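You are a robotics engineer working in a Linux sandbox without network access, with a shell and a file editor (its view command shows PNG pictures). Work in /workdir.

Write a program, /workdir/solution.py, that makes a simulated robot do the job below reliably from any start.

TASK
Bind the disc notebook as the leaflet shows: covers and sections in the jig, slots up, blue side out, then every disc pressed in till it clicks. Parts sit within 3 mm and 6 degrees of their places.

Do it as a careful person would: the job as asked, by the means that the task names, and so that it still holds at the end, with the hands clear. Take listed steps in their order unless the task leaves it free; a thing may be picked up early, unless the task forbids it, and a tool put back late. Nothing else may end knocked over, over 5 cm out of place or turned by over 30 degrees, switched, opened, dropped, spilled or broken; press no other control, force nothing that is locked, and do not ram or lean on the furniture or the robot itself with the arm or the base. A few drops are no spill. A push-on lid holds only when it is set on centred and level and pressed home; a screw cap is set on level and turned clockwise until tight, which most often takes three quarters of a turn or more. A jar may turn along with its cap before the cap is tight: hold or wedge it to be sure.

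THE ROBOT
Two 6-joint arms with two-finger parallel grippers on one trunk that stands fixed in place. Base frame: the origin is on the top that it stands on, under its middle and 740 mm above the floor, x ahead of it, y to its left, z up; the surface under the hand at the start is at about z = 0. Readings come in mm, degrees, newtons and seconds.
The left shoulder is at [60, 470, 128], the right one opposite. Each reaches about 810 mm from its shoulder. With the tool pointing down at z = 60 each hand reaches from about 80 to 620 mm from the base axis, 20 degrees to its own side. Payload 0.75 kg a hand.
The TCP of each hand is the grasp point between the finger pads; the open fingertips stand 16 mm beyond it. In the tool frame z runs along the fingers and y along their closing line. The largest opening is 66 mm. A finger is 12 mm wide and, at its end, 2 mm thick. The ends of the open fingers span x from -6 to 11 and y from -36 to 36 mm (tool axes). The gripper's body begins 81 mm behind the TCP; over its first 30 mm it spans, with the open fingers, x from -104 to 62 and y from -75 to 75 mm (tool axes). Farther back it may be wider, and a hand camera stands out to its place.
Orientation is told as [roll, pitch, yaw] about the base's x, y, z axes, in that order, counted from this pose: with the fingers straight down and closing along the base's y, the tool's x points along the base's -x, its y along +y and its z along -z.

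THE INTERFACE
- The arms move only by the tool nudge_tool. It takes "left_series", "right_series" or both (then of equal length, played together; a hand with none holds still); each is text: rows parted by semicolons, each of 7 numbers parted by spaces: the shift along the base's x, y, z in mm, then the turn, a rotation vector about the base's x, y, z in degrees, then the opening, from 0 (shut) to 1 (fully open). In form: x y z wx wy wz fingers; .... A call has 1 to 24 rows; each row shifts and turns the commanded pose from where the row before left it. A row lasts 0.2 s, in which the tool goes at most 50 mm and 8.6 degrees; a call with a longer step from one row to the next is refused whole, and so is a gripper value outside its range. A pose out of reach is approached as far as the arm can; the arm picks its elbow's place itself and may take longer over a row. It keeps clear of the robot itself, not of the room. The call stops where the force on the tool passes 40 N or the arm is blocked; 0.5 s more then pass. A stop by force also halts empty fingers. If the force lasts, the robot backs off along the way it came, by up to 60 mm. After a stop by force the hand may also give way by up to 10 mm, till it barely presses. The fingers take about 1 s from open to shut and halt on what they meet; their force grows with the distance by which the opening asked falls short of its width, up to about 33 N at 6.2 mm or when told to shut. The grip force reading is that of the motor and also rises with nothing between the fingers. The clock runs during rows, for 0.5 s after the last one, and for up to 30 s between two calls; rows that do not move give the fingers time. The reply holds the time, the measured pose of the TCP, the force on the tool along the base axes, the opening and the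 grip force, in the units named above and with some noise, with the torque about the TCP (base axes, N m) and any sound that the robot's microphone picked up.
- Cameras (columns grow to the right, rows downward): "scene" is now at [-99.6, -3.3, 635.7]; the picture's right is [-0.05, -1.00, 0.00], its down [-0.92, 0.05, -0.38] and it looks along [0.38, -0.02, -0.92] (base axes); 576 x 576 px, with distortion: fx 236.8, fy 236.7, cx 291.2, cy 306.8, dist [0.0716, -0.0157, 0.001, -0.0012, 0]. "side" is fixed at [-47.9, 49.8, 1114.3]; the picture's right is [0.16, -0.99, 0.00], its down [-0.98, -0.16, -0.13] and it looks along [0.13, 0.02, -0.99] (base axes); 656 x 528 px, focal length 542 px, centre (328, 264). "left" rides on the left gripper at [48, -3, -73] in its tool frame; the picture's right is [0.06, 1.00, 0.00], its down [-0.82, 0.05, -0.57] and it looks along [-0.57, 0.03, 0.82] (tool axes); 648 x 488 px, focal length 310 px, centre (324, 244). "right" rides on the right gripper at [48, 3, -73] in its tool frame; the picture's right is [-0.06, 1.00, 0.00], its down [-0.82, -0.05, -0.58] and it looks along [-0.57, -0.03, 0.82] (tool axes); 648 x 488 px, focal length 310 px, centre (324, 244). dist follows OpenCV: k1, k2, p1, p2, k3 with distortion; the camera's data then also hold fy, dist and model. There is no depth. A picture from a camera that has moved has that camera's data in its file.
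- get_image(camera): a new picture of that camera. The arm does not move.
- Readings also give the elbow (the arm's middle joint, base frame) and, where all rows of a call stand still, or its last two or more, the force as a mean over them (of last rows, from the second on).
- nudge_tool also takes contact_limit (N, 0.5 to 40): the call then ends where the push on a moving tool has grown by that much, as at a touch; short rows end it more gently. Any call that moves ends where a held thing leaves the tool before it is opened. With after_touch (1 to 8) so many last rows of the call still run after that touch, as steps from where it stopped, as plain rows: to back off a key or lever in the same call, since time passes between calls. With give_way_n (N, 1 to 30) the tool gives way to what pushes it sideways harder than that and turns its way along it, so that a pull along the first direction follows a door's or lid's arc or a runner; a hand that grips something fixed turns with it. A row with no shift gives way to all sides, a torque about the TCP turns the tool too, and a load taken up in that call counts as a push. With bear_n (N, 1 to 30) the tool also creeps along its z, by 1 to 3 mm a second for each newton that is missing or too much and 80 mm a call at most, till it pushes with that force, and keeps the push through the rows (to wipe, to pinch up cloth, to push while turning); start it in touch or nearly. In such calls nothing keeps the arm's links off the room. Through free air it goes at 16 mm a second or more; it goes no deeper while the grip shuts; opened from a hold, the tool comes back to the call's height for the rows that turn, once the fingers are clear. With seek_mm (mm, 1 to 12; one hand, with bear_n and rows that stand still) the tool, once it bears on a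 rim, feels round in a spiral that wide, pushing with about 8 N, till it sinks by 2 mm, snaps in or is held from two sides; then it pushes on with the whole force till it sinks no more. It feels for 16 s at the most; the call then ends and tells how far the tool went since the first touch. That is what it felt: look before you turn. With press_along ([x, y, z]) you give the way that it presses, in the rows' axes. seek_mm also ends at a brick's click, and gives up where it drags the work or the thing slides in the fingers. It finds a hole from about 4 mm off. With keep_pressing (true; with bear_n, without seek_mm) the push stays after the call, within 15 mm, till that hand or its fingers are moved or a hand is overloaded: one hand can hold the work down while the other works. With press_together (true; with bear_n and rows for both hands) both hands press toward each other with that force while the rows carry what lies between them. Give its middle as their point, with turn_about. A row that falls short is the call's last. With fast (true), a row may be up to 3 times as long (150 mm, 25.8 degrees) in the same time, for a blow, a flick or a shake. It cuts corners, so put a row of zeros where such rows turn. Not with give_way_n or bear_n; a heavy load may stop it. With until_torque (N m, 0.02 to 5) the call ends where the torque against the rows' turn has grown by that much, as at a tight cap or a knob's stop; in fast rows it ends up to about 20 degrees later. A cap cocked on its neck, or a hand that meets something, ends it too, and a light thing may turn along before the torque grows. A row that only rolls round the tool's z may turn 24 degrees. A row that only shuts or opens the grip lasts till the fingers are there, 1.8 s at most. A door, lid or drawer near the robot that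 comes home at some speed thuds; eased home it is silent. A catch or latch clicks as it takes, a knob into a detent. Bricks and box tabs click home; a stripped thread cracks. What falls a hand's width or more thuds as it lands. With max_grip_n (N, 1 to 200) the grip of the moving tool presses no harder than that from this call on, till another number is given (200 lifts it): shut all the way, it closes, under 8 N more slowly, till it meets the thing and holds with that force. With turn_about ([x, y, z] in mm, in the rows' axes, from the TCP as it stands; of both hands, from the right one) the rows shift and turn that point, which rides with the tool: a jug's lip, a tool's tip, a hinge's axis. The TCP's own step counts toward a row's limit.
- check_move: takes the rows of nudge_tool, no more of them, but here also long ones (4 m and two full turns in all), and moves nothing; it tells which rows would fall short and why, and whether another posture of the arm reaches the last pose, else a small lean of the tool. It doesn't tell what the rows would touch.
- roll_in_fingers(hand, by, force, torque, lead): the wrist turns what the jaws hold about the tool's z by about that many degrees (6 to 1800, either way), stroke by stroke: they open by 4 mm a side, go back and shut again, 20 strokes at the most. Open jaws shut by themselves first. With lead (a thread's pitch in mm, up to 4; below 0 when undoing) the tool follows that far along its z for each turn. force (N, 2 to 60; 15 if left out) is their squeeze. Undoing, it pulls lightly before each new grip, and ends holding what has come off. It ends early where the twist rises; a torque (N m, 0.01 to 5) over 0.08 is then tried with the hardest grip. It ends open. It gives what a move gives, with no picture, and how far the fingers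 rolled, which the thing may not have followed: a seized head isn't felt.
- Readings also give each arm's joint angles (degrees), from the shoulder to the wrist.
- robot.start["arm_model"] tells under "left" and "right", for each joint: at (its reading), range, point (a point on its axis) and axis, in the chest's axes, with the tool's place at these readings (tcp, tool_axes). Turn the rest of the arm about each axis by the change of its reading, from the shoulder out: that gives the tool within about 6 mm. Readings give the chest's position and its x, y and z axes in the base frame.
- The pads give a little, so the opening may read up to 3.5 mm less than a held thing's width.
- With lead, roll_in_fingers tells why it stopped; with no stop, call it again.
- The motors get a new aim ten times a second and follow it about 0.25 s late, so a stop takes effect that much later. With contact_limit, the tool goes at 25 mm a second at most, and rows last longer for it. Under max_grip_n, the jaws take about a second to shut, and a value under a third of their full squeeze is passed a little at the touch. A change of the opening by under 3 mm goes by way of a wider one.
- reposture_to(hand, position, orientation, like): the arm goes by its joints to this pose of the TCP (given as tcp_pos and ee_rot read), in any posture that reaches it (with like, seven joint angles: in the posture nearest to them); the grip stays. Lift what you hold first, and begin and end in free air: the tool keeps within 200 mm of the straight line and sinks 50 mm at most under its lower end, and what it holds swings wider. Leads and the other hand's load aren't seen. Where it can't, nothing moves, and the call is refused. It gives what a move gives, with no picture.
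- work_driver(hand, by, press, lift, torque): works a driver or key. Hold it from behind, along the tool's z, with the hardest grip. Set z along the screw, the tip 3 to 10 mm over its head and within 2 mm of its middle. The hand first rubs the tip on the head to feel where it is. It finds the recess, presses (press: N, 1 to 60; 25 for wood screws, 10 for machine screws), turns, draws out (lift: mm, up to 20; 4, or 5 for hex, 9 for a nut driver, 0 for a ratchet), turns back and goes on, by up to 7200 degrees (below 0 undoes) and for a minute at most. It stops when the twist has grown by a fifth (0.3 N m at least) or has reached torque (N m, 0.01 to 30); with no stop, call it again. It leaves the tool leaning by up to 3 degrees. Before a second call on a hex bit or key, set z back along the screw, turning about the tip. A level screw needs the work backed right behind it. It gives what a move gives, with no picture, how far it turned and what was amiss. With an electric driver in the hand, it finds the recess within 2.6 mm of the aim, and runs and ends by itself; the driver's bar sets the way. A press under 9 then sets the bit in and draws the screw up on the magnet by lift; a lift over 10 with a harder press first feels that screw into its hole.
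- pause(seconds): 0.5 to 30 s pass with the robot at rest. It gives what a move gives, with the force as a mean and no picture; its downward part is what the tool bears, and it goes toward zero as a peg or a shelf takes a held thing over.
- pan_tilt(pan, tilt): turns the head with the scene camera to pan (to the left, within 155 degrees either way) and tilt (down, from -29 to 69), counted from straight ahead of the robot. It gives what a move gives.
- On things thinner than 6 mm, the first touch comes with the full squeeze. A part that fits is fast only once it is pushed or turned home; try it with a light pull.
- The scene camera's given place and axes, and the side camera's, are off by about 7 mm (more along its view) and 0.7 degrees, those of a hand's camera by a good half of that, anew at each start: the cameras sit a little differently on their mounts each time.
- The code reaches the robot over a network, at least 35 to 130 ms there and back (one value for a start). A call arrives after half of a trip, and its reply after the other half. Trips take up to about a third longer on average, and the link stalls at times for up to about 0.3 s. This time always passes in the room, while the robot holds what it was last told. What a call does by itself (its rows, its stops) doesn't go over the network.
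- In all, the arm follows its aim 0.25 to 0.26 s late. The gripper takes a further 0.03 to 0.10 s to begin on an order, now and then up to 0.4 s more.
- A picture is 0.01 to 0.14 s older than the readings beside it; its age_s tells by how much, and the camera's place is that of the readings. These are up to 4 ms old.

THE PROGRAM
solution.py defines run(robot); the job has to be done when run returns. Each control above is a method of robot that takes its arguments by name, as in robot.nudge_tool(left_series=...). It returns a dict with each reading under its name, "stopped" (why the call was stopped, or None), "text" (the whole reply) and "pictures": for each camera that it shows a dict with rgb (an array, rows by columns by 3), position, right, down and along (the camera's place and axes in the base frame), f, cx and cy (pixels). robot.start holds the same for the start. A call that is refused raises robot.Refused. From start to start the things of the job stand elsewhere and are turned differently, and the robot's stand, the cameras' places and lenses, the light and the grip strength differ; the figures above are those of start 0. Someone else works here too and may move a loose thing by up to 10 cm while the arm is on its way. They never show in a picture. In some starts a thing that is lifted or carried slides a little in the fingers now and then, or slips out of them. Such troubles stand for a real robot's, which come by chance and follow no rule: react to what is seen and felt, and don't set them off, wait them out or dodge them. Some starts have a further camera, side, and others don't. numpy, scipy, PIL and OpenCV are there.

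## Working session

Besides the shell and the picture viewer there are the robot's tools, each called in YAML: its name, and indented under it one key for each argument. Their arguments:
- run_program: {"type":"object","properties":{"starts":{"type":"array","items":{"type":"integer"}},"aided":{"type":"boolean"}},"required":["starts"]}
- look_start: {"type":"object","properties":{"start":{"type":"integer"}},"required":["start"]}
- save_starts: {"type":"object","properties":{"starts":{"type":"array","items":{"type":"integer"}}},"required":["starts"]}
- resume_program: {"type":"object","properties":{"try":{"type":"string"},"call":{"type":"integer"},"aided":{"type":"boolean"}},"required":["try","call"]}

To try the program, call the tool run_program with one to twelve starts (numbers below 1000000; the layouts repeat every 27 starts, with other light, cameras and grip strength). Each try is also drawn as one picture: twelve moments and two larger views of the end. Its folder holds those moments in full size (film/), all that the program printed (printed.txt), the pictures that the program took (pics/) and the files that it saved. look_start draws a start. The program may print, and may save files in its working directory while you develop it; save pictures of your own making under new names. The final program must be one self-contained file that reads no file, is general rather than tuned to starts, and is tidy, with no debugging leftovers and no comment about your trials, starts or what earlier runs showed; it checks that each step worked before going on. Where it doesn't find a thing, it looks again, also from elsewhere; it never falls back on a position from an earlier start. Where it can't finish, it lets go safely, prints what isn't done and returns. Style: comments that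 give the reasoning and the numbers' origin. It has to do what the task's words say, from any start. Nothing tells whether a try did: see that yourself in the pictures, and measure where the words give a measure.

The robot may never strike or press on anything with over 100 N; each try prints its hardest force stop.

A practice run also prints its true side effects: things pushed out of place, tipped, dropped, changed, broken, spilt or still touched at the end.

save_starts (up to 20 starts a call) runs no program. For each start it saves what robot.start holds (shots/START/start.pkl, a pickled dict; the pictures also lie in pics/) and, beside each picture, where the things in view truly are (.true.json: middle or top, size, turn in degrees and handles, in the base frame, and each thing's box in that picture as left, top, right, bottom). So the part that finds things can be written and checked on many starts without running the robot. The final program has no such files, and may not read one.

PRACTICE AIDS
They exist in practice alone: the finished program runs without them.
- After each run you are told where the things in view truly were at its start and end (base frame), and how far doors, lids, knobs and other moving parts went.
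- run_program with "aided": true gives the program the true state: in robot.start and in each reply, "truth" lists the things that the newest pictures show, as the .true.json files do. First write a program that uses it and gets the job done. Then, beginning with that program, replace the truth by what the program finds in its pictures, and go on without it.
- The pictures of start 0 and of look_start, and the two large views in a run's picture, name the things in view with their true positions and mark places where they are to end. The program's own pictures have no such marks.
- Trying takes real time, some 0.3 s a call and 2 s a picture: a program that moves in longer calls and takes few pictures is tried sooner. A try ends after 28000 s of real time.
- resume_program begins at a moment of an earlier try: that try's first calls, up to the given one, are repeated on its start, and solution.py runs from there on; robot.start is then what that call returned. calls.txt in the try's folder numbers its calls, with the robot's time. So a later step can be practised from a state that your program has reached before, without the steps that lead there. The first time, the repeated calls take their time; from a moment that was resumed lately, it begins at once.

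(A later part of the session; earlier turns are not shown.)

```bash
cd /workdir && wc -l src/*.py && cat src/g_discs.py
```

```text
  536 src/a_core.py
  115 src/b_things.py
  279 src/c_scene.py
   86 src/d_calib.py
  138 src/e_job.py
  280 src/f_sheets.py
  246 src/g_discs.py
   13 src/z_run.py
 1693 total

    # ----------------------------------------------------------------- discs

    def pocket(self, number):
        """A disc's pose in the stand, turned so that its y points away from the robot."""
        T = self.stand @ pose(POCKETS[number])
        return T if T[0, 1] > 0 else T @ upright(0, 0, 0, 180)

    def sight_disc(self, number):
        """Look at a disc in the stand from both sides. Returns its pose, or None if it is not there."""
        arm, views = self.disc_arm, []
        for side in (25, -25):
            arm.move(self.pocket(number) @ tool_pose((side, 22, 100), (0, 1)))
            views.append(arm.look())
        for shift in (12, 40):
            # A single disc says too little about the stand's turn.
            stand, red = find_stand(views, self.pockets, (self.stand, shift, 12 if len(self.pockets) > 1 else 0))
            note('stand', shift, stand[:2, 3], yaw_of(stand), red)
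            if red > 0.88:
                break
        if red < 0.6:
            return None
        self.stand = stand
        fit = best_track([view.redness() for view in views], DISC, [self.pocket(number)], (5, 5, 0.7, 0.01, 4, 3),
                         (2, 2, 0.3, 0, 2, 1), 0.85, others=self.around_disc(number), tries=10)
        match = colour_at(views, 'red', carry(fit.T, DISC_CROWN))
        note('disc', number, gap(self.pocket(number), fit.T), fit.share, match)
        return upright(*fit.T[:3, 3], yaw_of(fit.T)) if fit.share > 0.3 and match > 0.5 else None

    def around_disc(self, number):
        return placed(self.stand, [STAND_BODY]) + [solid for other in self.pockets if other != number
                                                   for solid in placed(self.pocket(other), DISC.solids)]

    def seek_stand(self):
        """Find the stand again, from the head, after someone has moved it."""
        self.park(self.disc_arm)
        for view in self.head_views():
            stand, fit = find_stand([view], self.pockets, (self.stand, 120, 42))
            note('seek stand', stand[:2, 3], yaw_of(stand), fit)
            if fit > 0.6:
                self.stand = stand
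                break
        self.disc_arm.move(tool_pose((*self.stand[:2, 3], TRAVEL), (1, 0)), step=45)

    def room(self, places):
        """How far things stand from the axis of the disc arm's base."""
        return np.linalg.norm(places[..., :2] - self.disc_arm.points[0, :2], axis=-1)

    def grip_for(self, disc):
        """The most upright grip on a disc in the stand that keeps the hand off the arm's base, or None.

        Leaning about the disc's axis is free; sideways, its pocket lets it tip by about 20 degrees.
        """
        arm = self.disc_arm
        away = unit((disc[:3, 3] - arm.points[0]) * (1, 1, 0))
        along, across, _ = away @ disc[:3, :3]
        pivot = pose((0, 0, STAND[2] - 3 - DISC_HEIGHT))
        for angle in (0, 7, 12, 16, 20):
            grip = disc @ pivot @ pose(R=turn((0, angle * np.sign(along), 0))) @ inverse(pivot)
            grip = grip @ disc_grip(np.clip(-3 * angle * across, -30, 30))
            if arm.clears(shifted(grip, 4 * (-away - (0, 0, 1)))):
                note('grip angle', angle, self.room(disc[:3, 3]))
                return grip
        return None

    def hover_over_disc(self, number):
        """Bring the open fingers just above a disc in the stand. Returns the pose in which to grip it."""
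        arm = self.disc_arm
        for _ in range(5):
            arm.opening = FULL_OPENING
            disc = self.sight_disc(number)
            if disc is None:
                self.seek_stand()
                continue
            grip = self.grip_for(disc)
            if grip is None:
                raise Unfinished("a disc stands too near the arm's base")
            # This passes between the neighbours, 40 mm to either side, and a tipped hand still clears the disc.
            arm.opening = 24 + 24 * abs(grip[2, 1])
            arm.move(raised(grip, 55))
            arm.settle(raised(grip, 28), 1.0)
            view = arm.look()           # one last look, in case the stand has been moved meanwhile
            fit = track([view.redness()], DISC, disc, (1.5, 1.5, 1, 0.01, 2, 2), others=self.around_disc(number))
            note('last look', gap(disc, fit.T), fit.share, colour_at([view], 'red', carry(fit.T, DISC_CROWN)))
            if fit.share > 0.18 and colour_at([view], 'red', carry(fit.T, DISC_CROWN)) > 0.5:
                return grip
            arm.move(raised(grip, 80))
        raise Unfinished('a disc was not found')

    def slide_needed(self):
        """The shift of the stand that gives the hand room at every disc left, short of the jig."""
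        discs = carry(self.stand, POCKETS[self.pockets])
        if len(discs) == 0:
            return -self.slid * max(0.0, 1 - 25 / max(np.linalg.norm(self.slid), 1))
        if self.room(discs).min() > ROOMY - 10:
            return np.zeros(3)
        shifts = lattice(np.arange(-30, 91, 3), np.arange(-90, 91, 3), [0])
        rim = carry(self.stand, np.r_[lattice(np.linspace(-1, 1, 15), (-1, 1), [0]),
                                      lattice((-1, 1), np.linspace(-1, 1, 11), [0])] * STAND)
        off_jig = (np.abs(carry(inverse(self.jig), rim + shifts[:, None])[..., :2]) - PLATE[:2]).max(2).min(1)
        lack = np.maximum(ROOMY - self.room(discs + shifts[:, None]).min(1), 0)
        return shifts[np.argmin(np.linalg.norm(shifts, axis=1) + 2.5 * lack + 10 * np.maximum(6 - off_jig, 0))]

    def take_disc(self):
        """Lift a disc out of the stand; while still in its pocket, it is a handle to slide the stand by."""
        arm = self.disc_arm
        for _ in range(3):
            # From the far end, which leaves room to tip the hand; the farthest stays to slide the stand back.
            order = sorted(self.pockets, key=lambda number: -self.room(self.pocket(number)[:3, 3]))
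            number = order[min(1, len(order) - 1)]
            grip = self.hover_over_disc(number)
            if arm.lower(grip, step=8) and arm.take(DISC_THICKNESS):
                note('taken', gap(grip, arm.pose()), arm.held_width)
                self.pockets.remove(number)
                self.last_pocket = number
                slide = self.slide_needed()
                if np.linalg.norm(slide) > 4:
                    grip, self.stand, self.slid = shifted(grip, slide), shifted(self.stand, slide), self.slid + slide
                    arm.push(grip, step=5)
                    note('slid', slide, gap(grip, arm.pose()), arm.reading('contact_force'))
                self.source, out = (grip, 45), grip @ pose((0, 0, -14))
                arm.move(out, raised(out, 20), raised(out, SEAT + 34 - DISC_HEIGHT), step=20)
                return
            note('missed', arm.reading('opening'))
            arm.grip(24)
            arm.move(raised(grip, 80))
        raise Unfinished('a disc could not be gripped')

    def seat(self, notch):
        """A disc's pose at the bottom of a notch, with its y pointing away from the robot."""
        return self.jig @ upright(self.pack[0] + notch, self.pack[1], SEAT, 0 if self.outward > 0 else 180)

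    def press_disc(self, notch):
        """Carry the held disc along the pack to a notch and press it in until it clicks."""
        arm = self.disc_arm
        # The far notches are in reach only with the wrist drawn back toward the robot.
        grip = disc_grip(next((lean for lean in range(0, 25, 4)
                               if arm.reaches(raised(self.seat(notch), 24) @ disc_grip(lean))), 25))
        # High enough for a disc that has slid down in the fingers to clear the pack.
        arm.move(raised(self.seat(-140), 48) @ grip, raised(self.seat(notch), 36) @ grip, step=25)
        clicks = self.link.clicks
        # A notch takes a disc from about 2 mm off, so further tries go round in steps of that size.
        for offset in ((0, 0), (0, 0), (2, 0), (-2, 0), (0, 2.5), (0, -2.5), (3.5, 0), (-3.5, 0)):
            view, tool = arm.look(), arm.pose()
            centre = held_disc(view, tool, inverse(grip)[:3, 3])
            if centre is not None:
                grip = pose(-grip[:3, :3] @ centre, grip[:3, :3])
            discs = [self.seat(other) for other in self.bound] + [tool @ inverse(grip)]
            pack, fit = find_pack(view, self.jig, self.front, self.pack, discs)
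            note('held', centre, 'pack', pack, fit)
            if fit > 0.3:
                self.pack = pack
            goal = self.seat(notch) @ pose((*offset, 0)) @ grip
            arm.settle(raised(goal, 18), 0.5)
            note('over', (inverse(self.jig)[:3, :3] @ gap(goal, arm.pose())[:3]))
            for depth in (7, 16):       # about 5 and 14 N
                arm.push(raised(goal, -depth), step=3)
                note('press', inverse(self.jig)[:3, :3] @ gap(goal, arm.pose())[:3], arm.reading('contact_force'))
                if self.link.clicks > clicks:
                    self.bound.append(notch)
                    arm.push(raised(goal, -2), step=5)
                    arm.grip(16)
                    arm.move(raised(arm.planned(), 30), step=8)
                    arm.move(self.at_jig((-140, 0, SEAT + 50), (0, self.outward)), step=35)
                    return
                if gap(goal, arm.pose())[2] > 6:
                    break               # it stands beside the notch, and more force would only shift it in the fingers
            arm.move(raised(goal, 28), step=6)
        raise Unfinished('a disc did not click in')

    def place_disc(self, notch):
        """Bring a disc from the stand into a notch, starting afresh if the hand is stopped or loses it."""
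        arm = self.disc_arm
        for _ in range(4):
            try:
                if not arm.held_width:
                    self.take_disc()
                self.press_disc(notch)
            except Blocked:
                note('blocked')
                self.rise(arm)
            except Slipped:
                note('slipped')
                self.rise(arm)
                if notch not in self.bound:
                    self.pockets.append(self.last_pocket)
                    arm.opening = FULL_OPENING
                    if self.sight_disc(self.last_pocket) is None:
                        self.pockets.pop()
            if notch in self.bound or not (self.pockets or arm.held_width):
                return
        raise Unfinished('a disc could not be brought into its notch')

    def bind_discs(self):
        # From the rack's end, as on the leaflet; no disc then has to pass over another.
        self.disc_arm.move(raised(self.disc_arm.planned(), 70))
        for notch in NOTCHES[::-1]:
            if self.pockets and notch not in self.bound:
                self.place_disc(notch)
                checkpoint(self, f'disc {len(self.bound)}')

    def check_discs(self):
        """Look from two sides that every disc that clicked is still in its notch."""
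        views = []
        self.disc_arm.opening = FULL_OPENING
        for along in (-40, 40):
            self.disc_arm.move(self.at_jig((along, 0, 200), (0, self.outward)))
            views.append(self.disc_arm.look())
        note('check', np.array([colour_at(views, 'red', carry(self.seat(notch), DISC_CROWN)) for notch in NOTCHES]))
        self.bound = [notch for notch in self.bound if colour_at(views, 'red', carry(self.seat(notch), DISC_CROWN)) > 0.4]
        if len(self.bound) < len(NOTCHES):
            raise Unfinished('a disc is missing')

    # ------------------------------------------------------------- the whole

    def bind(self):
        start = self.link.now['pictures']
        self.survey()
        self.calibrate(self.sheet_arm, 1, start[self.sheet_side])
        self.calibrate(self.disc_arm, -1, start[self.disc_side])
        checkpoint(self, 'calibrated')
        self.read_rack()
        self.take_post()
        checkpoint(self, 'posted')
        self.stack_sheets()
        self.bind_discs()
        self.check_discs()

    def put_back(self, arm):
        """Set the held part down where it was taken."""
        grip, lift = self.source
        self.rise(arm)
        arm.move(raised(grip, arm.planned()[2, 3] - grip[2, 3]), step=25)
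        arm.settle(raised(grip, lift), 1.0)
        arm.lower(grip)

    def withdraw(self):
        """Leave both hands empty and clear of the work."""
        for arm in self.arms.values():
            if arm.held_width:
                with contextlib.suppress(Unfinished, self.link.robot.Refused):
                    self.put_back(arm)
            with contextlib.suppress(Unfinished, self.link.robot.Refused):
                if arm.opening == 0:
                    arm.grip(arm.reading('opening') + 10)
                self.park(arm)
```

```bash
cd /workdir && sed -n 70,200p runs/026_start2020/notes.txt; sed -n 290,302p runs/026_start2020/calls.txt | cut -c1-400; ls runs/026_start2020/pics | head -100 | tr '\n' ' '
```

```text
[234] in hand [-1.16  0.22  0.44 -0.13 -0.53  0.55] 0.8
[239] lowered [ 1.64  1.06  0.98  0.22 -0.00  0.32] [-0.6, 0.8, 3.7]
[247] pinch 22.0 [ 0.90  0.26 -0.40  0.03  0.19  0.26]
[250] seated 0.71 115.37 0.83 True
[250] CHECKPOINT blue wall 494 sim 457.2
[252] pack 0.5 0.97
[254] CHECKPOINT centred wall 500 sim 465.6
[259] stand 12 [  72.60 -287.60] -94.8 0.98
[259] disc 4 [ 0.85 -0.61 -0.50  0.37 -0.03  0.57] 0.65 1.0
[260] grip angle 0 224.48
[265] last look [-0.42 -0.49  0.14 -1.18  0.09 -0.55] 0.47 1.0
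[268] taken [-0.68 -1.00 -0.49 -0.28 -0.00 -0.15] 4.0
[269] slid [-30.00  27.00   0.00] [ 0.80 -0.60  0.26 -0.39  0.08  0.38] [1.4, -5.8, -0.8]
[272] held [-0.10  0.00 16.40] pack [0.80 0.40] 1.12
[278] over [-0.18 -0.17 17.05]
[279] TEXT heard: snap
[279] press [ 0.18 -1.32 -1.53] [-0.1, 5.1, 12.4]
[283] CHECKPOINT disc 1 wall 563 sim 523.4
[287] stand 12 [  47.60 -264.60] -90.8 0.95
[287] disc 1 [ 1.93 -0.86 -0.32 -1.00  0.01  0.88] 0.66 1.0
[288] grip angle 0 229.34
[292] last look [ 0.27 -0.03 -0.02 -0.98 -0.00  1.20] 0.57 0.96
[295] taken [-1.87  0.22  0.54 -0.10  0.04  0.58] 4.0
[296] slid [-9.00 12.00  0.00] [ 1.79 -1.79  0.65 -0.30 -0.07 -0.21] [3.3, -7.6, 1.7]
[297] TEXT heard: thud, thud, thud
[299] held [-1.10  0.00 18.40] pack [0.60 0.20] 1.08
[305] over [-0.31 -0.45 19.56]
[306] TEXT heard: snap
[306] press [ 0.16 -0.96 -1.30] [-0.1, 3.5, 12.6]
[310] CHECKPOINT disc 2 wall 616 sim 574.8
[314] stand 12 [  39.60 -252.60] -96.3 0.98
[314] disc 5 [ 0.30 -1.24  1.08 -1.45  0.08  2.61] 0.57 1.0
[315] grip angle 0 212.59
[319] last look [ 0.57 -0.28  0.03  0.23 -0.01  0.04] 0.54 1.0
[322] taken [-0.95 -0.03 -0.20  0.06  0.17  0.16] 4.0
[325] held [ 1.70  0.00 12.40] pack [0.40 0.10] 1.09
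[329] over [-0.02 -0.22 18.96]
[330] TEXT heard: snap
[330] press [-0.29 -0.86  4.59] [-0.4, -0.4, 17.2]
[334] CHECKPOINT disc 3 wall 663 sim 618.2
[338] stand 12 [  39.60 -256.00] -94.0 0.71
[338] stand 40 [  39.60 -256.00] -94.0 0.71
[338] disc 2 [ 3.06 -0.86 -0.98 -0.07  0.01  0.26] 0.59 1.0
[339] grip angle 0 202.68
[343] last look [-0.17 -0.82 -0.08 -2.67  0.17 -2.55] 0.76 1.0
[346] taken [-1.54 -0.33 -0.94 -0.27 -0.04  0.01] 4.0
[349] held [-1.50  0.00 17.60] pack [ 0.20 -0.00] 1.09
[351] over [-0.21 -0.06 17.95]
[352] TEXT heard: snap
[352] press [-0.45 -1.26 -2.49] [0.5, 1.1, 12.6]
[356] CHECKPOINT disc 4 wall 713 sim 657.8
[360] stand 12 [  39.00 -256.00] -93.7 0.98
[360] disc 6 [ 1.41 -0.12  0.31  1.24 -0.08 -0.40] 0.62 1.0
[361] grip angle 0 171.94
[365] last look [ 0.41 -0.55  0.05 -0.64  0.05 -0.74] 0.41 1.0
[368] taken [-0.58 -1.00 -1.34 -0.36  0.05 -0.07] 4.0
[371] held [ 0.90  0.00 16.40] pack [-0.20 -0.00] 1.09
[377] over [-0.99 -1.12 17.34]
[378] TEXT heard: snap
[378] press [-0.16 -1.74 -1.28] [-0.3, 0.9, 13.7]
[382] CHECKPOINT disc 5 wall 773 sim 705.9
[386] stand 12 [  31.60 -252.00] -85.4 0.58
[386] stand 40 [  24.60 -249.60] -81.1 0.81
[386] disc 3 [  4.50  -0.72  -2.27   0.49  -0.48 -12.95] 0.6 1.0
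[388] grip angle 7 164.71
[391] last look [ 0.21 -0.69 -0.06  0.43 -0.03  0.41] 0.67 1.0
[394] taken [ 1.16  0.58 -2.14 -0.12 -0.41 -0.72] 4.0
[397] held [ 0.30  0.00 14.20] pack [-0.20  0.20] 1.11
[402] over [-0.04 -0.41 17.85]
[403] TEXT heard: snap
[403] press [-0.39 -1.36 -2.45] [-1.7, 0.3, 13.5]
[407] CHECKPOINT disc 6 wall 826 sim 750.0
[411] stand 12 [  12.60 -261.60] -81.1 0.0
[411] stand 40 [ -17.40 -291.60] -81.1 0.0
[414] seek stand [ -95.40 -369.60] -123.1 0.0
[416] seek stand [ -95.40 -369.60] -123.1 0.0
[418] seek stand [ 146.10 -223.20] -127.7 0.09
[420] seek stand [ -95.40 -369.60] -123.1 0.0
[422] seek stand [ -95.40 -369.60] -99.1 0.0
[424] seek stand [ 142.50 -217.20] -128.7 0.1
[429] stand 12 [  16.60 -241.60] -81.1 0.0
[429] stand 40 [ -19.40 -289.60] -81.1 0.0
[433] seek stand [ -95.40 -369.60] -123.1 0.0
[435] seek stand [ -95.40 -369.60] -123.1 0.0
[437] seek stand [ -95.40 -369.60] -123.1 0.0
[439] seek stand [ -95.40 -369.60] -123.1 0.0
[441] seek stand [ -95.40 -369.60] -99.1 0.0
[443] seek stand [ -95.40 -369.60] -123.1 0.0
[448] stand 12 [  35.60 -253.20] -81.1 0.0
[448] stand 40 [ -17.40 -289.60] -81.1 0.0
[452] seek stand [ -95.40 -369.60] -123.1 0.0
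[454] seek stand [ 153.60 -218.10] -117.1 0.0
[456] seek stand [ 152.10 -216.60] -112.1 0.0
[458] seek stand [ -95.40 -369.60] -123.1 0.0
[460] seek stand [ -95.40 -369.60] -99.1 0.0
[462] seek stand [ 151.20 -212.10] -112.3 0.0
[467] stand 12 [  12.60 -261.60] -81.1 0.0
[467] stand 40 [ -21.40 -253.60] -81.1 0.0
[471] seek stand [ 152.10 -219.60] -116.1 0.02
[473] seek stand [ -95.40 -369.60] -123.1 0.0
[475] seek stand [ 153.60 -216.60] -115.1 0.02
[477] seek stand [ -95.40 -369.60] -123.1 0.0
[479] seek stand [ -95.40 -369.60] -99.1 0.0
[481] seek stand [ -95.40 -369.60] -123.1 0.0
[486] stand 12 [  20.60 -249.60] -81.1 0.0
[486] stand 40 [ -17.40 -293.60] -81.1 0.0
[490] seek stand [ -95.40 -369.60] -123.1 0.0
[492] seek stand [ 153.60 -216.60] -118.1 0.0
[494] seek stand [ -95.40 -369.60] -123.1 0.0
[496] seek stand [ 143.10 -207.60] -121.1 0.0
[498] seek stand [ -95.40 -369.60] -99.1 0.0
[500] seek stand [ 150.60 -218.10] -123.7 0.05
290 532.3 s nudge_tool
291 534.7 s nudge_tool
292 534.8 s get_image
293 536.4 s nudge_tool
294 538.0 s nudge_tool
295 539.6 s nudge_tool
296 541.4 s nudge_tool
297 544.8 s nudge_tool
298 549.6 s nudge_tool
299 549.7 s get_image
300 552.2 s nudge_tool
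301 554.6 s nudge_tool
302 557.0 s nudge_tool
000_left.json 000_left.png 000_right.json 000_right.png 000_scene.json 000_scene.png 000_side.json 000_side.png 007_scene.json 007_scene.png 008_left.json 008_left.png 011_left.json 011_left.png 013_left.json 013_left.png 015_left.json 015_left.png 018_left.json 018_left.png 020_left.json 020_left.png 023_left.json 023_left.png 025_left.json 025_left.png 027_left.json 027_left.png 030_right.json 030_right.png 032_right.json 032_right.png 035_right.json 035_right.png 037_right.json 037_right.png 039_right.json 039_right.png 042_right.json 042_right.png 044_right.json 044_right.png 047_right.json 047_right.png 049_right.json 049_right.png 052_right.json 052_right.png 054_right.json 054_right.png 057_right.json 057_right.png 061_left.json 061_left.png 063_left.json 063_left.png 066_right.json 066_right.png 068_left.json 068_left.png 070_left.json 070_left.png 079_left.json 079_left.png 090_right.json 090_right.png 100_right.json 100_right.png 109_right.json 109_right.png 112_left.json 112_left.png 114_left.json 114_left.png 119_left.json 119_left.png 127_right.json 127_right.png 134_right.json 134_right.png 154_right.json 154_right.png 156_left.json 156_left.png 158_left.json 158_left.png 163_left.json 163_left.png 171_right.json 171_right.png 179_right.json 179_right.png 200_right.json 200_right.png 203_left.json 203_left.png 205_left.json 205_left.png 211_left.json 211_left.png 
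```

```bash
cd /workdir && cat src/a_core.py
```

```text
import contextlib
import copy
import itertools
from collections import namedtuple

import cv2
import numpy as np
from scipy.optimize import least_squares, linear_sum_assignment
from scipy.spatial import ConvexHull


class Unfinished(Exception):
    """A step could not be done; the message says which."""


class Blocked(Unfinished):
    """A move through what should have been free air was stopped."""


class Slipped(Unfinished):
    """What the hand held has left it."""


# ------------------------------------------------------------------ geometry
# Millimetres and degrees throughout. A pose is a 4 x 4 matrix.

def turn(vector):
    return cv2.Rodrigues(np.radians(np.asarray(vector, float)))[0]


def turn_of(R):
    """Rotation vector of R (not meant for half turns)."""
    axis = np.array([R[2, 1] - R[1, 2], R[0, 2] - R[2, 0], R[1, 0] - R[0, 1]]) / 2
    sine = np.linalg.norm(axis)
    return axis * (np.degrees(np.arctan2(sine, (np.trace(R) - 1) / 2)) / max(sine, 1e-12))


def pose(position=(0, 0, 0), R=None):
    T = np.eye(4)
    T[:3, 3] = position
    if R is not None:
        T[:3, :3] = R
    return T


def upright(x, y, z, yaw):
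    return pose((x, y, z), turn((0, 0, yaw)))


def twist(x):
    return pose(x[:3], turn(x[3:]))


def inverse(T):
    return pose(-T[:3, :3].T @ T[:3, 3], T[:3, :3].T)


def carry(T, points):
    return np.asarray(points, float) @ T[:3, :3].T + T[:3, 3]


def gap(A, B):
    """Shift and turn, in the outer frame, that take pose A to pose B."""
    return np.r_[B[:3, 3] - A[:3, 3], turn_of(B[:3, :3] @ A[:3, :3].T)]


def shifted(T, x):
    """Pose T shifted, and turned about its own origin, in the outer frame."""
    return pose(T[:3, 3] + x[:3], turn(x[3:]) @ T[:3, :3] if len(x) > 3 else T[:3, :3])


def raised(T, dz):
    return shifted(T, (0, 0, dz))


def yaw_of(T):
    return np.degrees(np.arctan2(T[1, 0], T[0, 0]))


def unit(v):
    v = np.asarray(v, float)
    return v / np.maximum(np.linalg.norm(v, axis=-1, keepdims=True), 1e-12)


def lattice(xs, ys, zs):
    return np.array(list(itertools.product(xs, ys, zs)), float)


def tool_pose(position, ahead, lean=0.0):
    """Fingers down with the camera looking toward `ahead`; `lean` swings the fingers that way too."""
    x = -unit([ahead[0], ahead[1], 0])
    z = np.array([0, 0, -1.0])
    y = np.cross(z, x)
    return pose(position, turn(-lean * y) @ np.column_stack([x, y, z]))


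def tips_at(position, ahead, lean=0.0):
    """The same, but with the middle of the fingertips at `position`."""
    return tool_pose(position, ahead, lean) @ pose((-PAD_X, 0, -TIP))


# ---------------------------------------------------------------------- arms

JOINTS = [0, 1, 3, 4, 5, 6]         # the third of the seven listed joints is a dummy
FULL_OPENING = 66.0
TIP = 16.0                          # the fingertips stand this far beyond the TCP
PAD_X = 2.7                         # the middle of the fingertip, along the tool's x
# Both in degrees for each joint, measured as the lag behind the aim in slow moves there and back:
# half the difference, and the mean for each mm that a degree of the joint lifts the tool.
DEAD_BAND = np.array([0.3, 0.68, 0.5, 0.18, 0.16, 0.25])
SAG = np.array([0, 0.105, 0.085, 0, 0, 0])


class Link:
    """The robot's interface, with the newest readings."""

    def __init__(self, robot):
        self.robot = robot
        self.now = robot.start
        self.clicks = 0

    def call(self, name, **arguments):
        reply = getattr(self.robot, name)(**arguments)
        self.clicks += any(word in str(reply.get('heard')) for word in ('snap', 'click'))
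        if 'left_tcp_pos' in reply:
            self.now = reply
        return reply

    def picture(self, camera):
        return self.call('get_image', camera=camera)['pictures'][camera]


class Arm:
    """One arm, commanded in true poses.

    Two errors lie between a command and the fingers. Friction leaves each joint short of its
    aim by a dead band, which the readings show and `move` adds in advance. The joints' zeros are
    off, which only pictures show; `adjust` fills in `zeros` and `mount`.
    """

    def __init__(self, link, side):
        self.link, self.side = link, side
        start = link.now
        model = start['arm_model'][side]
        chest = pose(start['chest position'], np.array(start['chest axes']).T)
        self.at = np.array(model['at'])[JOINTS]
        self.limits = np.array(model['range'])[JOINTS]
        self.points = carry(chest, np.array(model['point'])[JOINTS])
        self.axes = unit(np.array(model['axis'])[JOINTS] @ chest[:3, :3].T)
        left, _, right = np.linalg.svd(np.array(model['tool_axes']).T)
        self.tool_at = chest @ pose(model['tcp'], left @ right)
        self.zeros = np.zeros(6)
        self.mount = self.fitted_mount = inverse(self.read_pose()) @ camera_pose(start['pictures'][side])
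        self.opening = FULL_OPENING
        self.held_width = 0.0
        # The motors' aim is plan + sag + slack. `bias` is the learnt part of the sag, and `slack`
        # swings across the dead band with the joint's direction.
        self.plan = self.joints()
        self.aim = self.joints()
        self.bias, self.slack = np.zeros(6), np.zeros(6)
        self.anchored = False

    def reading(self, name):
        return self.link.now[f'{self.side}_{name}']

    def read_pose(self):
        roll, pitch, yaw = self.reading('ee_rot')
        R = turn((0, 0, yaw)) @ turn((0, pitch, 0)) @ turn((roll, 0, 0)) @ np.diag([-1.0, 1, -1])
        return pose(self.reading('tcp_pos'), R)

    def chain(self, q):
        """Tool pose and Jacobian (per degree) at joint angles q."""
        T, points, axes = np.eye(4), [], []
        for axis, point, angle in zip(self.axes, self.points, q - self.at):
            points.append(carry(T, point))
            axes.append(T[:3, :3] @ axis)
            R = turn(axis * angle)
            T = T @ pose(point - R @ point, R)
        T = T @ self.tool_at
        return T, np.vstack([np.radians(np.cross(axes, T[:3, 3] - np.array(points))).T, np.array(axes).T])

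    def solve(self, T, q, low=-np.inf, high=np.inf):
        """Joint angles for tool pose T, on the same branch as q. At a bound, the tool's direction gives way."""
        q = np.clip(q, low, high)
        weights = np.array([1, 1, 1, 0.5, 0.5, 0.5])
        for _ in range(40):
            now, jacobian = self.chain(q)
            jacobian, miss = jacobian * weights[:, None], gap(now, T) * weights
            for _ in range(3):
                step = np.linalg.solve(jacobian.T @ jacobian + 1e-4 * np.eye(6), jacobian.T @ miss)
                held = ((q <= low) & (step < 0)) | ((q >= high) & (step > 0))
                if not held.any():
                    break
                jacobian[:, held] = 0
            largest = np.abs(step).max()
            q = np.clip(q + step * min(1.0, 15 / max(largest, 1e-9)), low, high)
            if largest < 1e-3:
                break
        return q

    def joints_for(self, T):
        """The joint readings for a true tool pose, 4 degrees inside the limits and with the elbow bent."""
        low, high = (self.limits + (4, -4)).T
        low[2] = 28.0       # the arm is straight at about 9
        return self.solve(T, self.plan + self.zeros, low + self.zeros, high + self.zeros) - self.zeros

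    def joints(self):
        # The pose is read more finely than the joint angles, so these are worked out from it.
        return self.solve(self.read_pose(), np.array(self.reading('joint angles'))[JOINTS])

    def pose(self):
        return self.chain(self.joints() + self.zeros)[0]

    def reaches(self, T):
        return np.abs(gap(self.chain(self.joints_for(T) + self.zeros)[0], T)).max() < 0.1

    def loaded(self, q):
        """The aim under which the arm sags to joint angles q."""
        return q + self.bias + SAG * self.chain(q)[1][2]

    def anchor(self):
        """Set the motors' aim outright, in free air: rows only shift it, from a start that no reading tells."""
        T = raised(self.read_pose(), 6)     # about the sag
        try:
            self.link.call('reposture_to', hand=self.side, position=T[:3, 3].tolist(),
                           orientation=list(self.reading('ee_rot')), like=list(self.reading('joint angles')))
        except self.link.robot.Refused:
            return
        self.plan, self.slack, self.anchored = self.joints(), np.zeros(6), True
        self.aim = self.solve(T, self.plan)

    def rows(self, steps):
        text = '; '.join(' '.join(f'{v:.3f}' for v in (*step, self.opening / FULL_OPENING)) for step in steps)
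        return {f'{self.side}_series': text}

    def clears(self, T):
        """Whether the robot would let the hand go to a pose: it stops short of its own body."""
        step = gap(self.chain(self.aim)[0], self.chain(self.loaded(self.joints_for(T)))[0])
        return 'fall short' not in self.link.call('check_move', **self.rows([step]))['text']

    def send(self, aims):
        """Play a list of joint aims as rows. Returns False if the call was stopped or fell short."""
        steps, last = [], self.chain(self.aim)[0]
        for aim in aims:
            T = self.chain(aim)[0]
            step = gap(last, T)
            parts = int(max(np.linalg.norm(step[:3]) / 49, np.linalg.norm(step[3:]) / 8.4)) + 1
            steps += [step / parts] * parts
            last = T
        self.aim = aims[-1]
        for first in range(0, len(steps), 24):
            reply = self.link.call('nudge_tool', **self.rows(steps[first:first + 24]))
            done = not reply['stopped'] and 'out of reach' not in reply['text']
            if not done:
                # A stop puts the aim on the reading; a row that falls short leaves it where it got to.
                self.plan, self.slack, self.anchored = self.joints(), np.zeros(6), False
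                self.aim = self.plan if reply['stopped'] else self.loaded(self.plan)
                break
        if self.reading('opening') < 0.4 * self.held_width or (self.held_width and 'left the tool' in reply['text']):
            # The robot may tell of the loss only in the next call and stop that, so it is one that stands still.
            self.grip(12)
            raise Slipped(f'a part slipped out of the {self.side} hand')
        return done

    def aim_for(self, q):
        """The next aim on a planned path; a joint that turns back crosses its dead band first."""
        self.slack = np.clip(self.slack + 8 * (q - self.plan), -DEAD_BAND, DEAD_BAND)
        self.plan = q
        return self.loaded(q) + self.slack

    def planned(self):
        return self.chain(self.plan + self.zeros)[0]

    def line(self, goal, step):
        """Aims for a straight line to a true tool pose, eased at both ends."""
        here = self.planned()
        whole = gap(here, goal)
        count = int(1.3 * max(np.linalg.norm(whole[:3]) / step, np.linalg.norm(whole[3:]) / 7)) + 2
        parts = np.arange(1, count + 1) / count
        return [self.aim_for(self.joints_for(shifted(here, whole * part)))
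                for part in 0.4 * parts + 0.3 * (1 - np.cos(np.pi * parts))]

    def push(self, *goals, step):
        """Go through true tool poses, `step` mm a row at most. Returns False if the call ended early."""
        aims = [aim for goal in goals for aim in self.line(goal, step)]
        return self.send(aims + aims[-1:])

    def learn(self, share):
        """In free air, what the joints are short of the plan is more sag, of 2 degrees at most."""
        self.bias = np.clip(self.bias + share * (self.plan - self.joints()), -2, 2)

    def move(self, *goals, step=30.0):
        """Go through true tool poses in free air."""
        if not self.push(*goals, step=step):
            raise Blocked(f'the {self.side} hand was stopped on its way')
        self.learn(np.where(np.abs(self.slack) == DEAD_BAND, 0.7, 0.4))
        if not self.anchored and self.pose()[2, 3] > 190:
            self.anchor()

    def settle(self, goal, within=0.7):
        """Go to a pose exactly, in free air, ready to go on downward.

        A joint's lag repeats only if it always comes in from the same side, so each try backs
        every joint off by a quarter degree and brings it in again, slowly. Height may be three
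        times as far off as `within`.
        """
        q = self.joints_for(goal)
        down = np.linalg.solve(self.chain(q)[1], [0, 0, -1, 0, 0, 0])
        way = np.where(down < 0, -1, 1)
        back = q - 0.25 * way - 2 * down
        for gain in (1.0, 0.6, 0.5, 0.5, 0.5, 0.5):
            aims = self.line(self.chain(back + self.zeros)[0], 20)
            self.plan, self.slack = q, way * DEAD_BAND
            first, last = self.loaded(back) - self.slack, self.loaded(q) + self.slack
            done = self.send(aims + list(np.linspace(first, last, 6)) + [last])
            miss = gap(self.pose(), self.planned())
            if not done or (gain < 1 and np.linalg.norm(miss[:3]) > 8):
                raise Blocked(f'something held the {self.side} hand back')
            if np.linalg.norm(miss[:3] * (1, 1, 1 / 3)) < within and np.linalg.norm(miss[3:]) < 0.3 + 0.3 * within:
                return
            self.learn(gain)

    def lower(self, goal, step=6.0):
        """Go down to a pose where something may be in the way. Returns False if the hand is held up.

        The arm gives about 1 mm per newton, so stages of 18 mm keep the force low; in free air it
        ends up to 6 mm off.
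        """
        start = self.planned()
        whole = gap(start, goal)
        stages = int(np.linalg.norm(whole[:3]) / 18) + 1
        for part in np.arange(1, stages + 1) / stages:
            if not self.push(shifted(start, whole * part), step=step):
                return False
            if self.pose()[2, 3] - self.planned()[2, 3] > 8:
                return False
        return True

    def grip(self, opening):
        self.opening, self.held_width = opening, 0.0
        self.send([self.aim] * 3)
        return self.reading('opening')

    def take(self, thickness):
        """Shut the fingers and say whether they hold something this thick (the pads give up to 3.5 mm)."""
        width = self.grip(0)
        if max(0.6, thickness - 3.5) <= width <= thickness + 1:
            self.held_width = width
        return self.held_width > 0

    def finger_corners(self):
        """The corners of the two tapering fingers as they stand now, in the tool frame."""
        half = self.reading('opening') / 2
        return [np.array([(x, s * (half + y), z) for xs, ys, z in FINGER_SECTIONS for x in xs for y in ys])
                for s in (1, -1)]

    def solids(self):
        """What this hand hides from another camera."""
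        return placed(self.pose(), [solid(corners) for corners in self.finger_corners()] + [GRIPPER_BODY])

    def look(self):
        """A picture from the hand's camera, placed by the calibrated arm, with the fingers masked."""
        view = View(self.link.picture(self.side), self.pose() @ self.mount)
        mask = np.zeros(view.hidden.shape, np.uint8)
        for corners in self.finger_corners():
            pixels = view.project(carry(self.pose(), corners))
            cv2.fillConvexPoly(mask, cv2.convexHull(np.round(pixels).astype(np.int32)), 1)
        view.hidden = cv2.dilate(mask, np.ones((9, 9))) > 0
        return view


# ------------------------------------------------------------------ pictures

def camera_pose(picture):
    left, _, right = np.linalg.svd(np.column_stack([picture[k] for k in ('right', 'down', 'along')]))
    return pose(picture['position'], left @ right)


class View:
    """A picture with its camera. `hidden` marks pixels that must not be used."""

    def __init__(self, picture, T=None):
        self.T = camera_pose(picture) if T is None else T
        self.focal = np.array([picture['f'], picture.get('fy', picture['f'])])
        self.centre = np.array([picture['cx'], picture['cy']]) - 0.5
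        self.rgb = np.asarray(picture['rgb'])
        if picture.get('dist') is not None and np.any(picture['dist']):
            K = np.array([[self.focal[0], 0, self.centre[0]], [0, self.focal[1], self.centre[1]], [0, 0, 1]])
            self.rgb = cv2.undistort(self.rgb, K, np.array(picture['dist'], float))
        # The root evens out contrast between lit and shaded parts.
        self.soft = cv2.GaussianBlur(np.sqrt(self.rgb.astype(np.float32)), (0, 0), 0.6)
        self.hidden = np.zeros(self.rgb.shape[:2], bool)

    def redness(self):
        """This view with only the edges of red things."""
        view, (red, green, blue) = copy.copy(self), cv2.split(self.soft ** 2)
        view.soft = np.dstack([8 * np.clip((red - green) / (red + green + 20), 0.15, 0.45)] * 3)
        return view

    def project(self, points):
        local = (points - self.T[:3, 3]) @ self.T[:3, :3]
        return local[..., :2] / np.maximum(local[..., 2:], 1.0) * self.focal + self.centre

    def on_level(self, pixels, z):
        """Where the rays through these pixels meet the level z."""
        pixels = np.asarray(pixels, float)
        rays = np.concatenate([(pixels - self.centre) / self.focal, np.ones_like(pixels[..., :1])], -1)
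        rays = rays @ self.T[:3, :3].T
        return self.T[:3, 3] + rays * ((z - self.T[2, 3]) / np.minimum(rays[..., 2:], -1e-3))

    def shows(self, pixels, margin=3):
        height, width = self.hidden.shape
        inside = (pixels > margin).all(-1) & (pixels < [width - 1 - margin, height - 1 - margin]).all(-1)
        return inside & ~at_pixels(self.hidden, pixels)


def at_pixels(image, pixels):
    columns = np.clip(pixels[..., 0] + 0.5, 0, image.shape[1] - 1).astype(np.intp)
    rows = np.clip(pixels[..., 1] + 0.5, 0, image.shape[0] - 1).astype(np.intp)
    return image[rows, columns]


def between_pixels(image, pixels):
    pixels = pixels.astype(np.float32)
    return cv2.remap(image, pixels[..., 0], pixels[..., 1], cv2.INTER_LINEAR, borderMode=cv2.BORDER_REPLICATE)


def solid(corners):
    """A convex body as the planes that bound it."""
    return np.unique(np.round(ConvexHull(np.array(corners, float)).equations, 5), axis=0)


def box(xs, ys, zs):
    return solid(list(itertools.product(xs, ys, zs)))


def ring(radius, sides):
    """Corners of a closed polygon in the xy plane that stands for a circle."""
    angles = np.linspace(0, 2 * np.pi, sides + 1)
    return radius * (1 + 3.3 / sides ** 2) * np.column_stack([np.cos(angles), np.sin(angles), 0 * angles])


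def path(corners):
    return list(zip(corners, corners[1:]))


def placed(T, solids):
    return [planes @ inverse(T) for planes in solids]


def blocked(points, eye, solids):
    """Which points are hidden from the eye. The solids shrink a little so as not to hide their own edges."""
    result = np.zeros(len(points), bool)
    for planes in solids:
        height = points @ planes[:, :3].T + planes[:, 3] + 0.2
        slope = (eye - points) @ planes[:, :3].T
        crossing = -height / np.where(np.abs(slope) < 1e-9, 1e-9, slope)
        enters = np.where(slope <= -1e-9, crossing, 0).max(1)
        leaves = np.where(slope > -1e-9, crossing, 1).min(1)
        result |= np.maximum(enters, 0) < np.minimum(leaves, 1)
    return result


class Shape:
    """A thing's edges, as points with directions, and the solids that make it up."""

    def __init__(self, edges, solids=(), spacing=4.0):
        points, directions, labels = [], [], []
        for label, (a, b) in enumerate(np.array(edges, float)):
            count = max(2, min(int(np.linalg.norm(b - a) / spacing), 32))
            points += [a + (b - a) * (k + 1) / (count + 1) for k in range(count)]
            directions += [unit(b - a)] * count
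            labels += [label] * count
        self.points, self.directions, self.labels = np.array(points), np.array(directions), np.array(labels)
        self.solids = list(solids)

    def outline(self, view, T, others=()):
        """The edge points that this view shows: their numbers, pixels and normals in the picture."""
        points = carry(T, self.points)
        pixels = view.project(points)
        seen = np.flatnonzero(view.shows(pixels))
        seen = seen[~blocked(points[seen], view.T[:3, 3], placed(T, self.solids) + list(others))]
        along = view.project(points[seen] + self.directions[seen] @ T[:3, :3].T) - pixels[seen]
        return seen, pixels[seen], unit(along[:, ::-1] * [1, -1])


def find_edges(view, pixels, normals, reach):
    """Offset along each normal to the strongest edge nearby, and that edge's contrast."""
    offsets = np.arange(-reach - 1, reach + 1.01, 0.5)
    line = pixels[:, None] + normals[:, None] * offsets[:, None]
    sideways = (normals[:, ::-1] * [1, -1])[:, None]
    profile = sum(between_pixels(view.soft, line + k * sideways) for k in (-1.5, 0, 1.5)) / 3
    slope, offsets = np.linalg.norm(profile[:, 2:] - profile[:, :-2], axis=2), offsets[1:-1]
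    peak = (slope[:, 1:-1] >= slope[:, 2:]) & (slope[:, 1:-1] > slope[:, :-2])
    best = np.argmax(peak * slope[:, 1:-1] * np.exp(-(offsets[1:-1] / reach) ** 2), 1)
    each = np.arange(len(pixels))
    before, top, after = (slope[each, best + k] for k in range(3))
    vertex = 0.25 * (before - after) / np.minimum(before - 2 * top + after, -1e-6)
    return offsets[best + 1] + np.clip(vertex, -0.5, 0.5), top * peak[each, best]


Fit = namedtuple('Fit', 'T share covariance')


def track(views, shape, T, spread, reaches=(6, 4, 3, 2, 2), others=(), prior=None):
    """Fit a shape's pose to the edges in the views.

    `spread` is how far the pose may lie from `prior` (by default the first guess T), along and
    about the shape's own axes. The fit holds the pose, the share of edge points that met an edge,
    and the pose's covariance on those axes for edges that are good to a pixel.
    """
    prior = T if prior is None else prior
    stiffness = 1 / np.asarray(spread, float) ** 2
    for reach in reaches:
        matches = []
        for view in views:
            seen, pixels, normals = shape.outline(view, T, others)
            if len(seen):
                offsets, contrast = find_edges(view, pixels, normals, reach)
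                matches.append((view, shape.points[seen], pixels + normals * offsets[:, None], normals, contrast))
        if not matches:
            return Fit(T, 0.0, np.diag(1 / stiffness))
        contrast = np.concatenate([m[4] for m in matches])

        def misses(at):
            return np.concatenate([((v.project(carry(at, p)) - q) * n).sum(1) for v, p, q, n, _ in matches])

        for _ in range(4):
            miss = misses(T)
            jacobian = np.array([misses(T @ twist(1e-3 * e)) - miss for e in np.eye(6)]).T / 1e-3
            # Faint edges (wood grain) count little, and far ones hardly at all.
            weight = np.clip(contrast / 0.6, 0, 1) ** 2 / (1 + (3 * miss / reach) ** 2) ** 2
            drift = gap(np.eye(4), inverse(prior) @ T)
            covariance = np.linalg.inv(jacobian.T @ (jacobian * weight[:, None]) + np.diag(stiffness))
            T = T @ twist(-covariance @ (jacobian.T @ (weight * miss) + stiffness * drift))
    return Fit(T, float(np.mean((np.abs(misses(T)) < 0.8) & (contrast > 0.25))), covariance)
```

```bash
cd /workdir && ls runs/026_start2020/pics | grep png | awk -F_ '$1>=255 && $1<=345' | tr '\n' ' '; ls runs/026_start2020 runs/026_start2020/film; python3 - <<'E'
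import cv2,glob,numpy as np
fs=[f for f in sorted(glob.glob('runs/026_start2020/pics/*.png')) if 255<=int(f.split('/')[-1][:3])<=320]
print(fs)
ims=[]
for f in fs:
    im=cv2.imread(f); im=cv2.resize(im,(486,366)); cv2.putText(im,f.split('/')[-1],(5,20),0,0.7,(0,255,255),2); ims.append(im)
while len(ims)%4: ims.append(ims[0]*0)
cv2.imwrite('pics/z.png',np.vstack([np.hstack(ims[i:i+4]) for i in range(0,len(ims),4)]))
E
```

```text
258_left.png 265_right.png 273_right.png 290_right.png 292_left.png 298_right.png 300_right.png 306_right.png 314_right.png 328_right.png 330_right.png 335_right.png 343_right.png runs/026_start2020:
calls.txt
check.pkl
film
film.png
log.pkl
notes.txt
pics
printed.txt
solution.py

runs/026_start2020/film:
00_0s.png
01_72s.png
02_168s.png
03_338s.png
04_645s.png
05_764s.png
06_792s.png
07_816s.png
08_838s.png
09_857s.png
10_863s.png
11_875s.png
['runs/026_start2020/pics/258_left.png', 'runs/026_start2020/pics/265_right.png', 'runs/026_start2020/pics/273_right.png', 'runs/026_start2020/pics/290_right.png', 'runs/026_start2020/pics/292_left.png', 'runs/026_start2020/pics/298_right.png', 'runs/026_start2020/pics/300_right.png', 'runs/026_start2020/pics/306_right.png', 'runs/026_start2020/pics/314_right.png']
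```

View /workdir/pics/z.png

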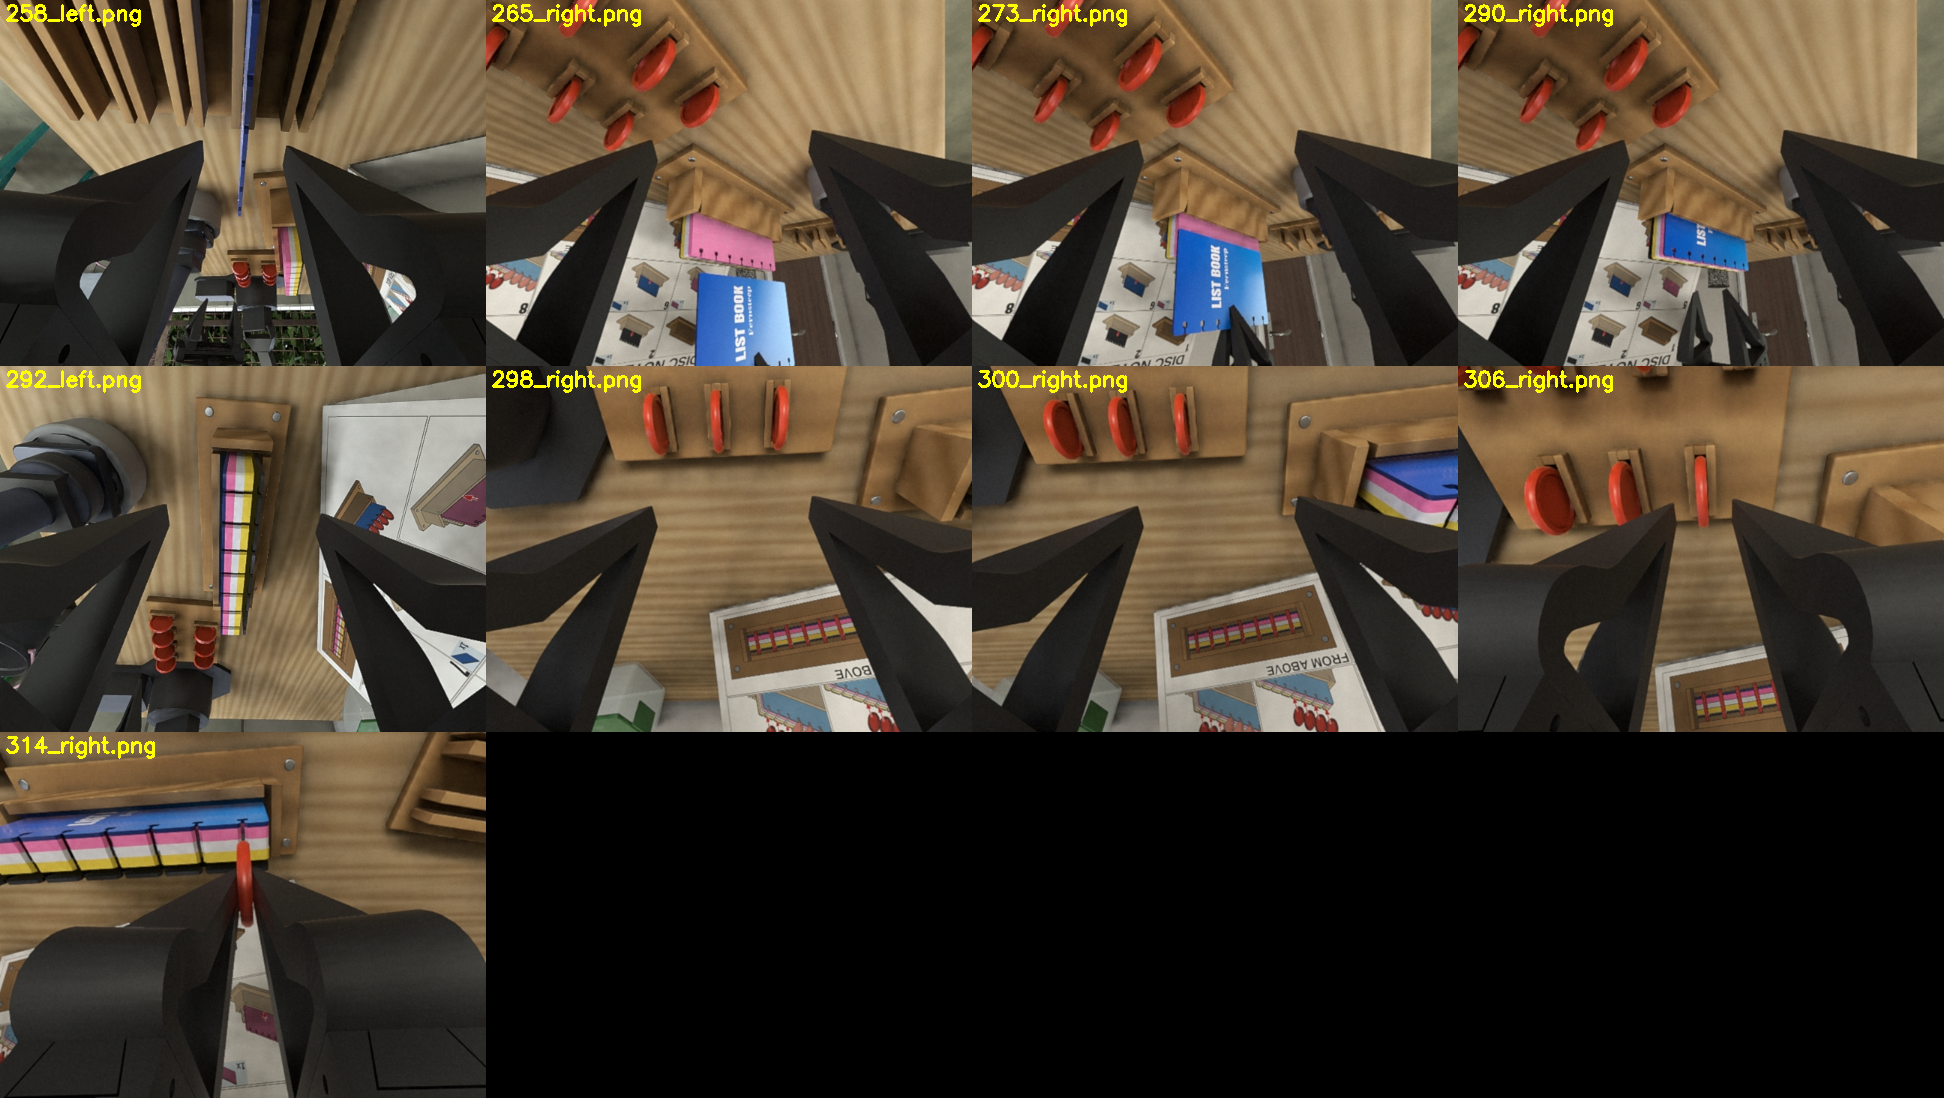

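```bash
cd /workdir && python3 - <<'E'
import cv2,glob,numpy as np
fs=[f for f in sorted(glob.glob('runs/026_start2020/pics/*.png')) if 320<=int(f.split('/')[-1][:3])<=400]
print(fs)
ims=[]
for f in fs:
    im=cv2.imread(f); im=cv2.resize(im,(486,366)); cv2.putText(im,f.split('/')[-1],(5,20),0,0.7,(0,255,255),2); ims.append(im)
while len(ims)%4: ims.append(ims[0]*0)
cv2.imwrite('pics/z.png',np.vstack([np.hstack(ims[i:i+4]) for i in range(0,len(ims),4)]))
E
```

```text
['runs/026_start2020/pics/328_right.png', 'runs/026_start2020/pics/330_right.png', 'runs/026_start2020/pics/335_right.png', 'runs/026_start2020/pics/343_right.png', 'runs/026_start2020/pics/356_right.png', 'runs/026_start2020/pics/359_right.png', 'runs/026_start2020/pics/364_right.png', 'runs/026_start2020/pics/370_right.png', 'runs/026_start2020/pics/382_right.png', 'runs/026_start2020/pics/384_right.png', 'runs/026_start2020/pics/389_right.png', 'runs/026_start2020/pics/395_right.png']
```

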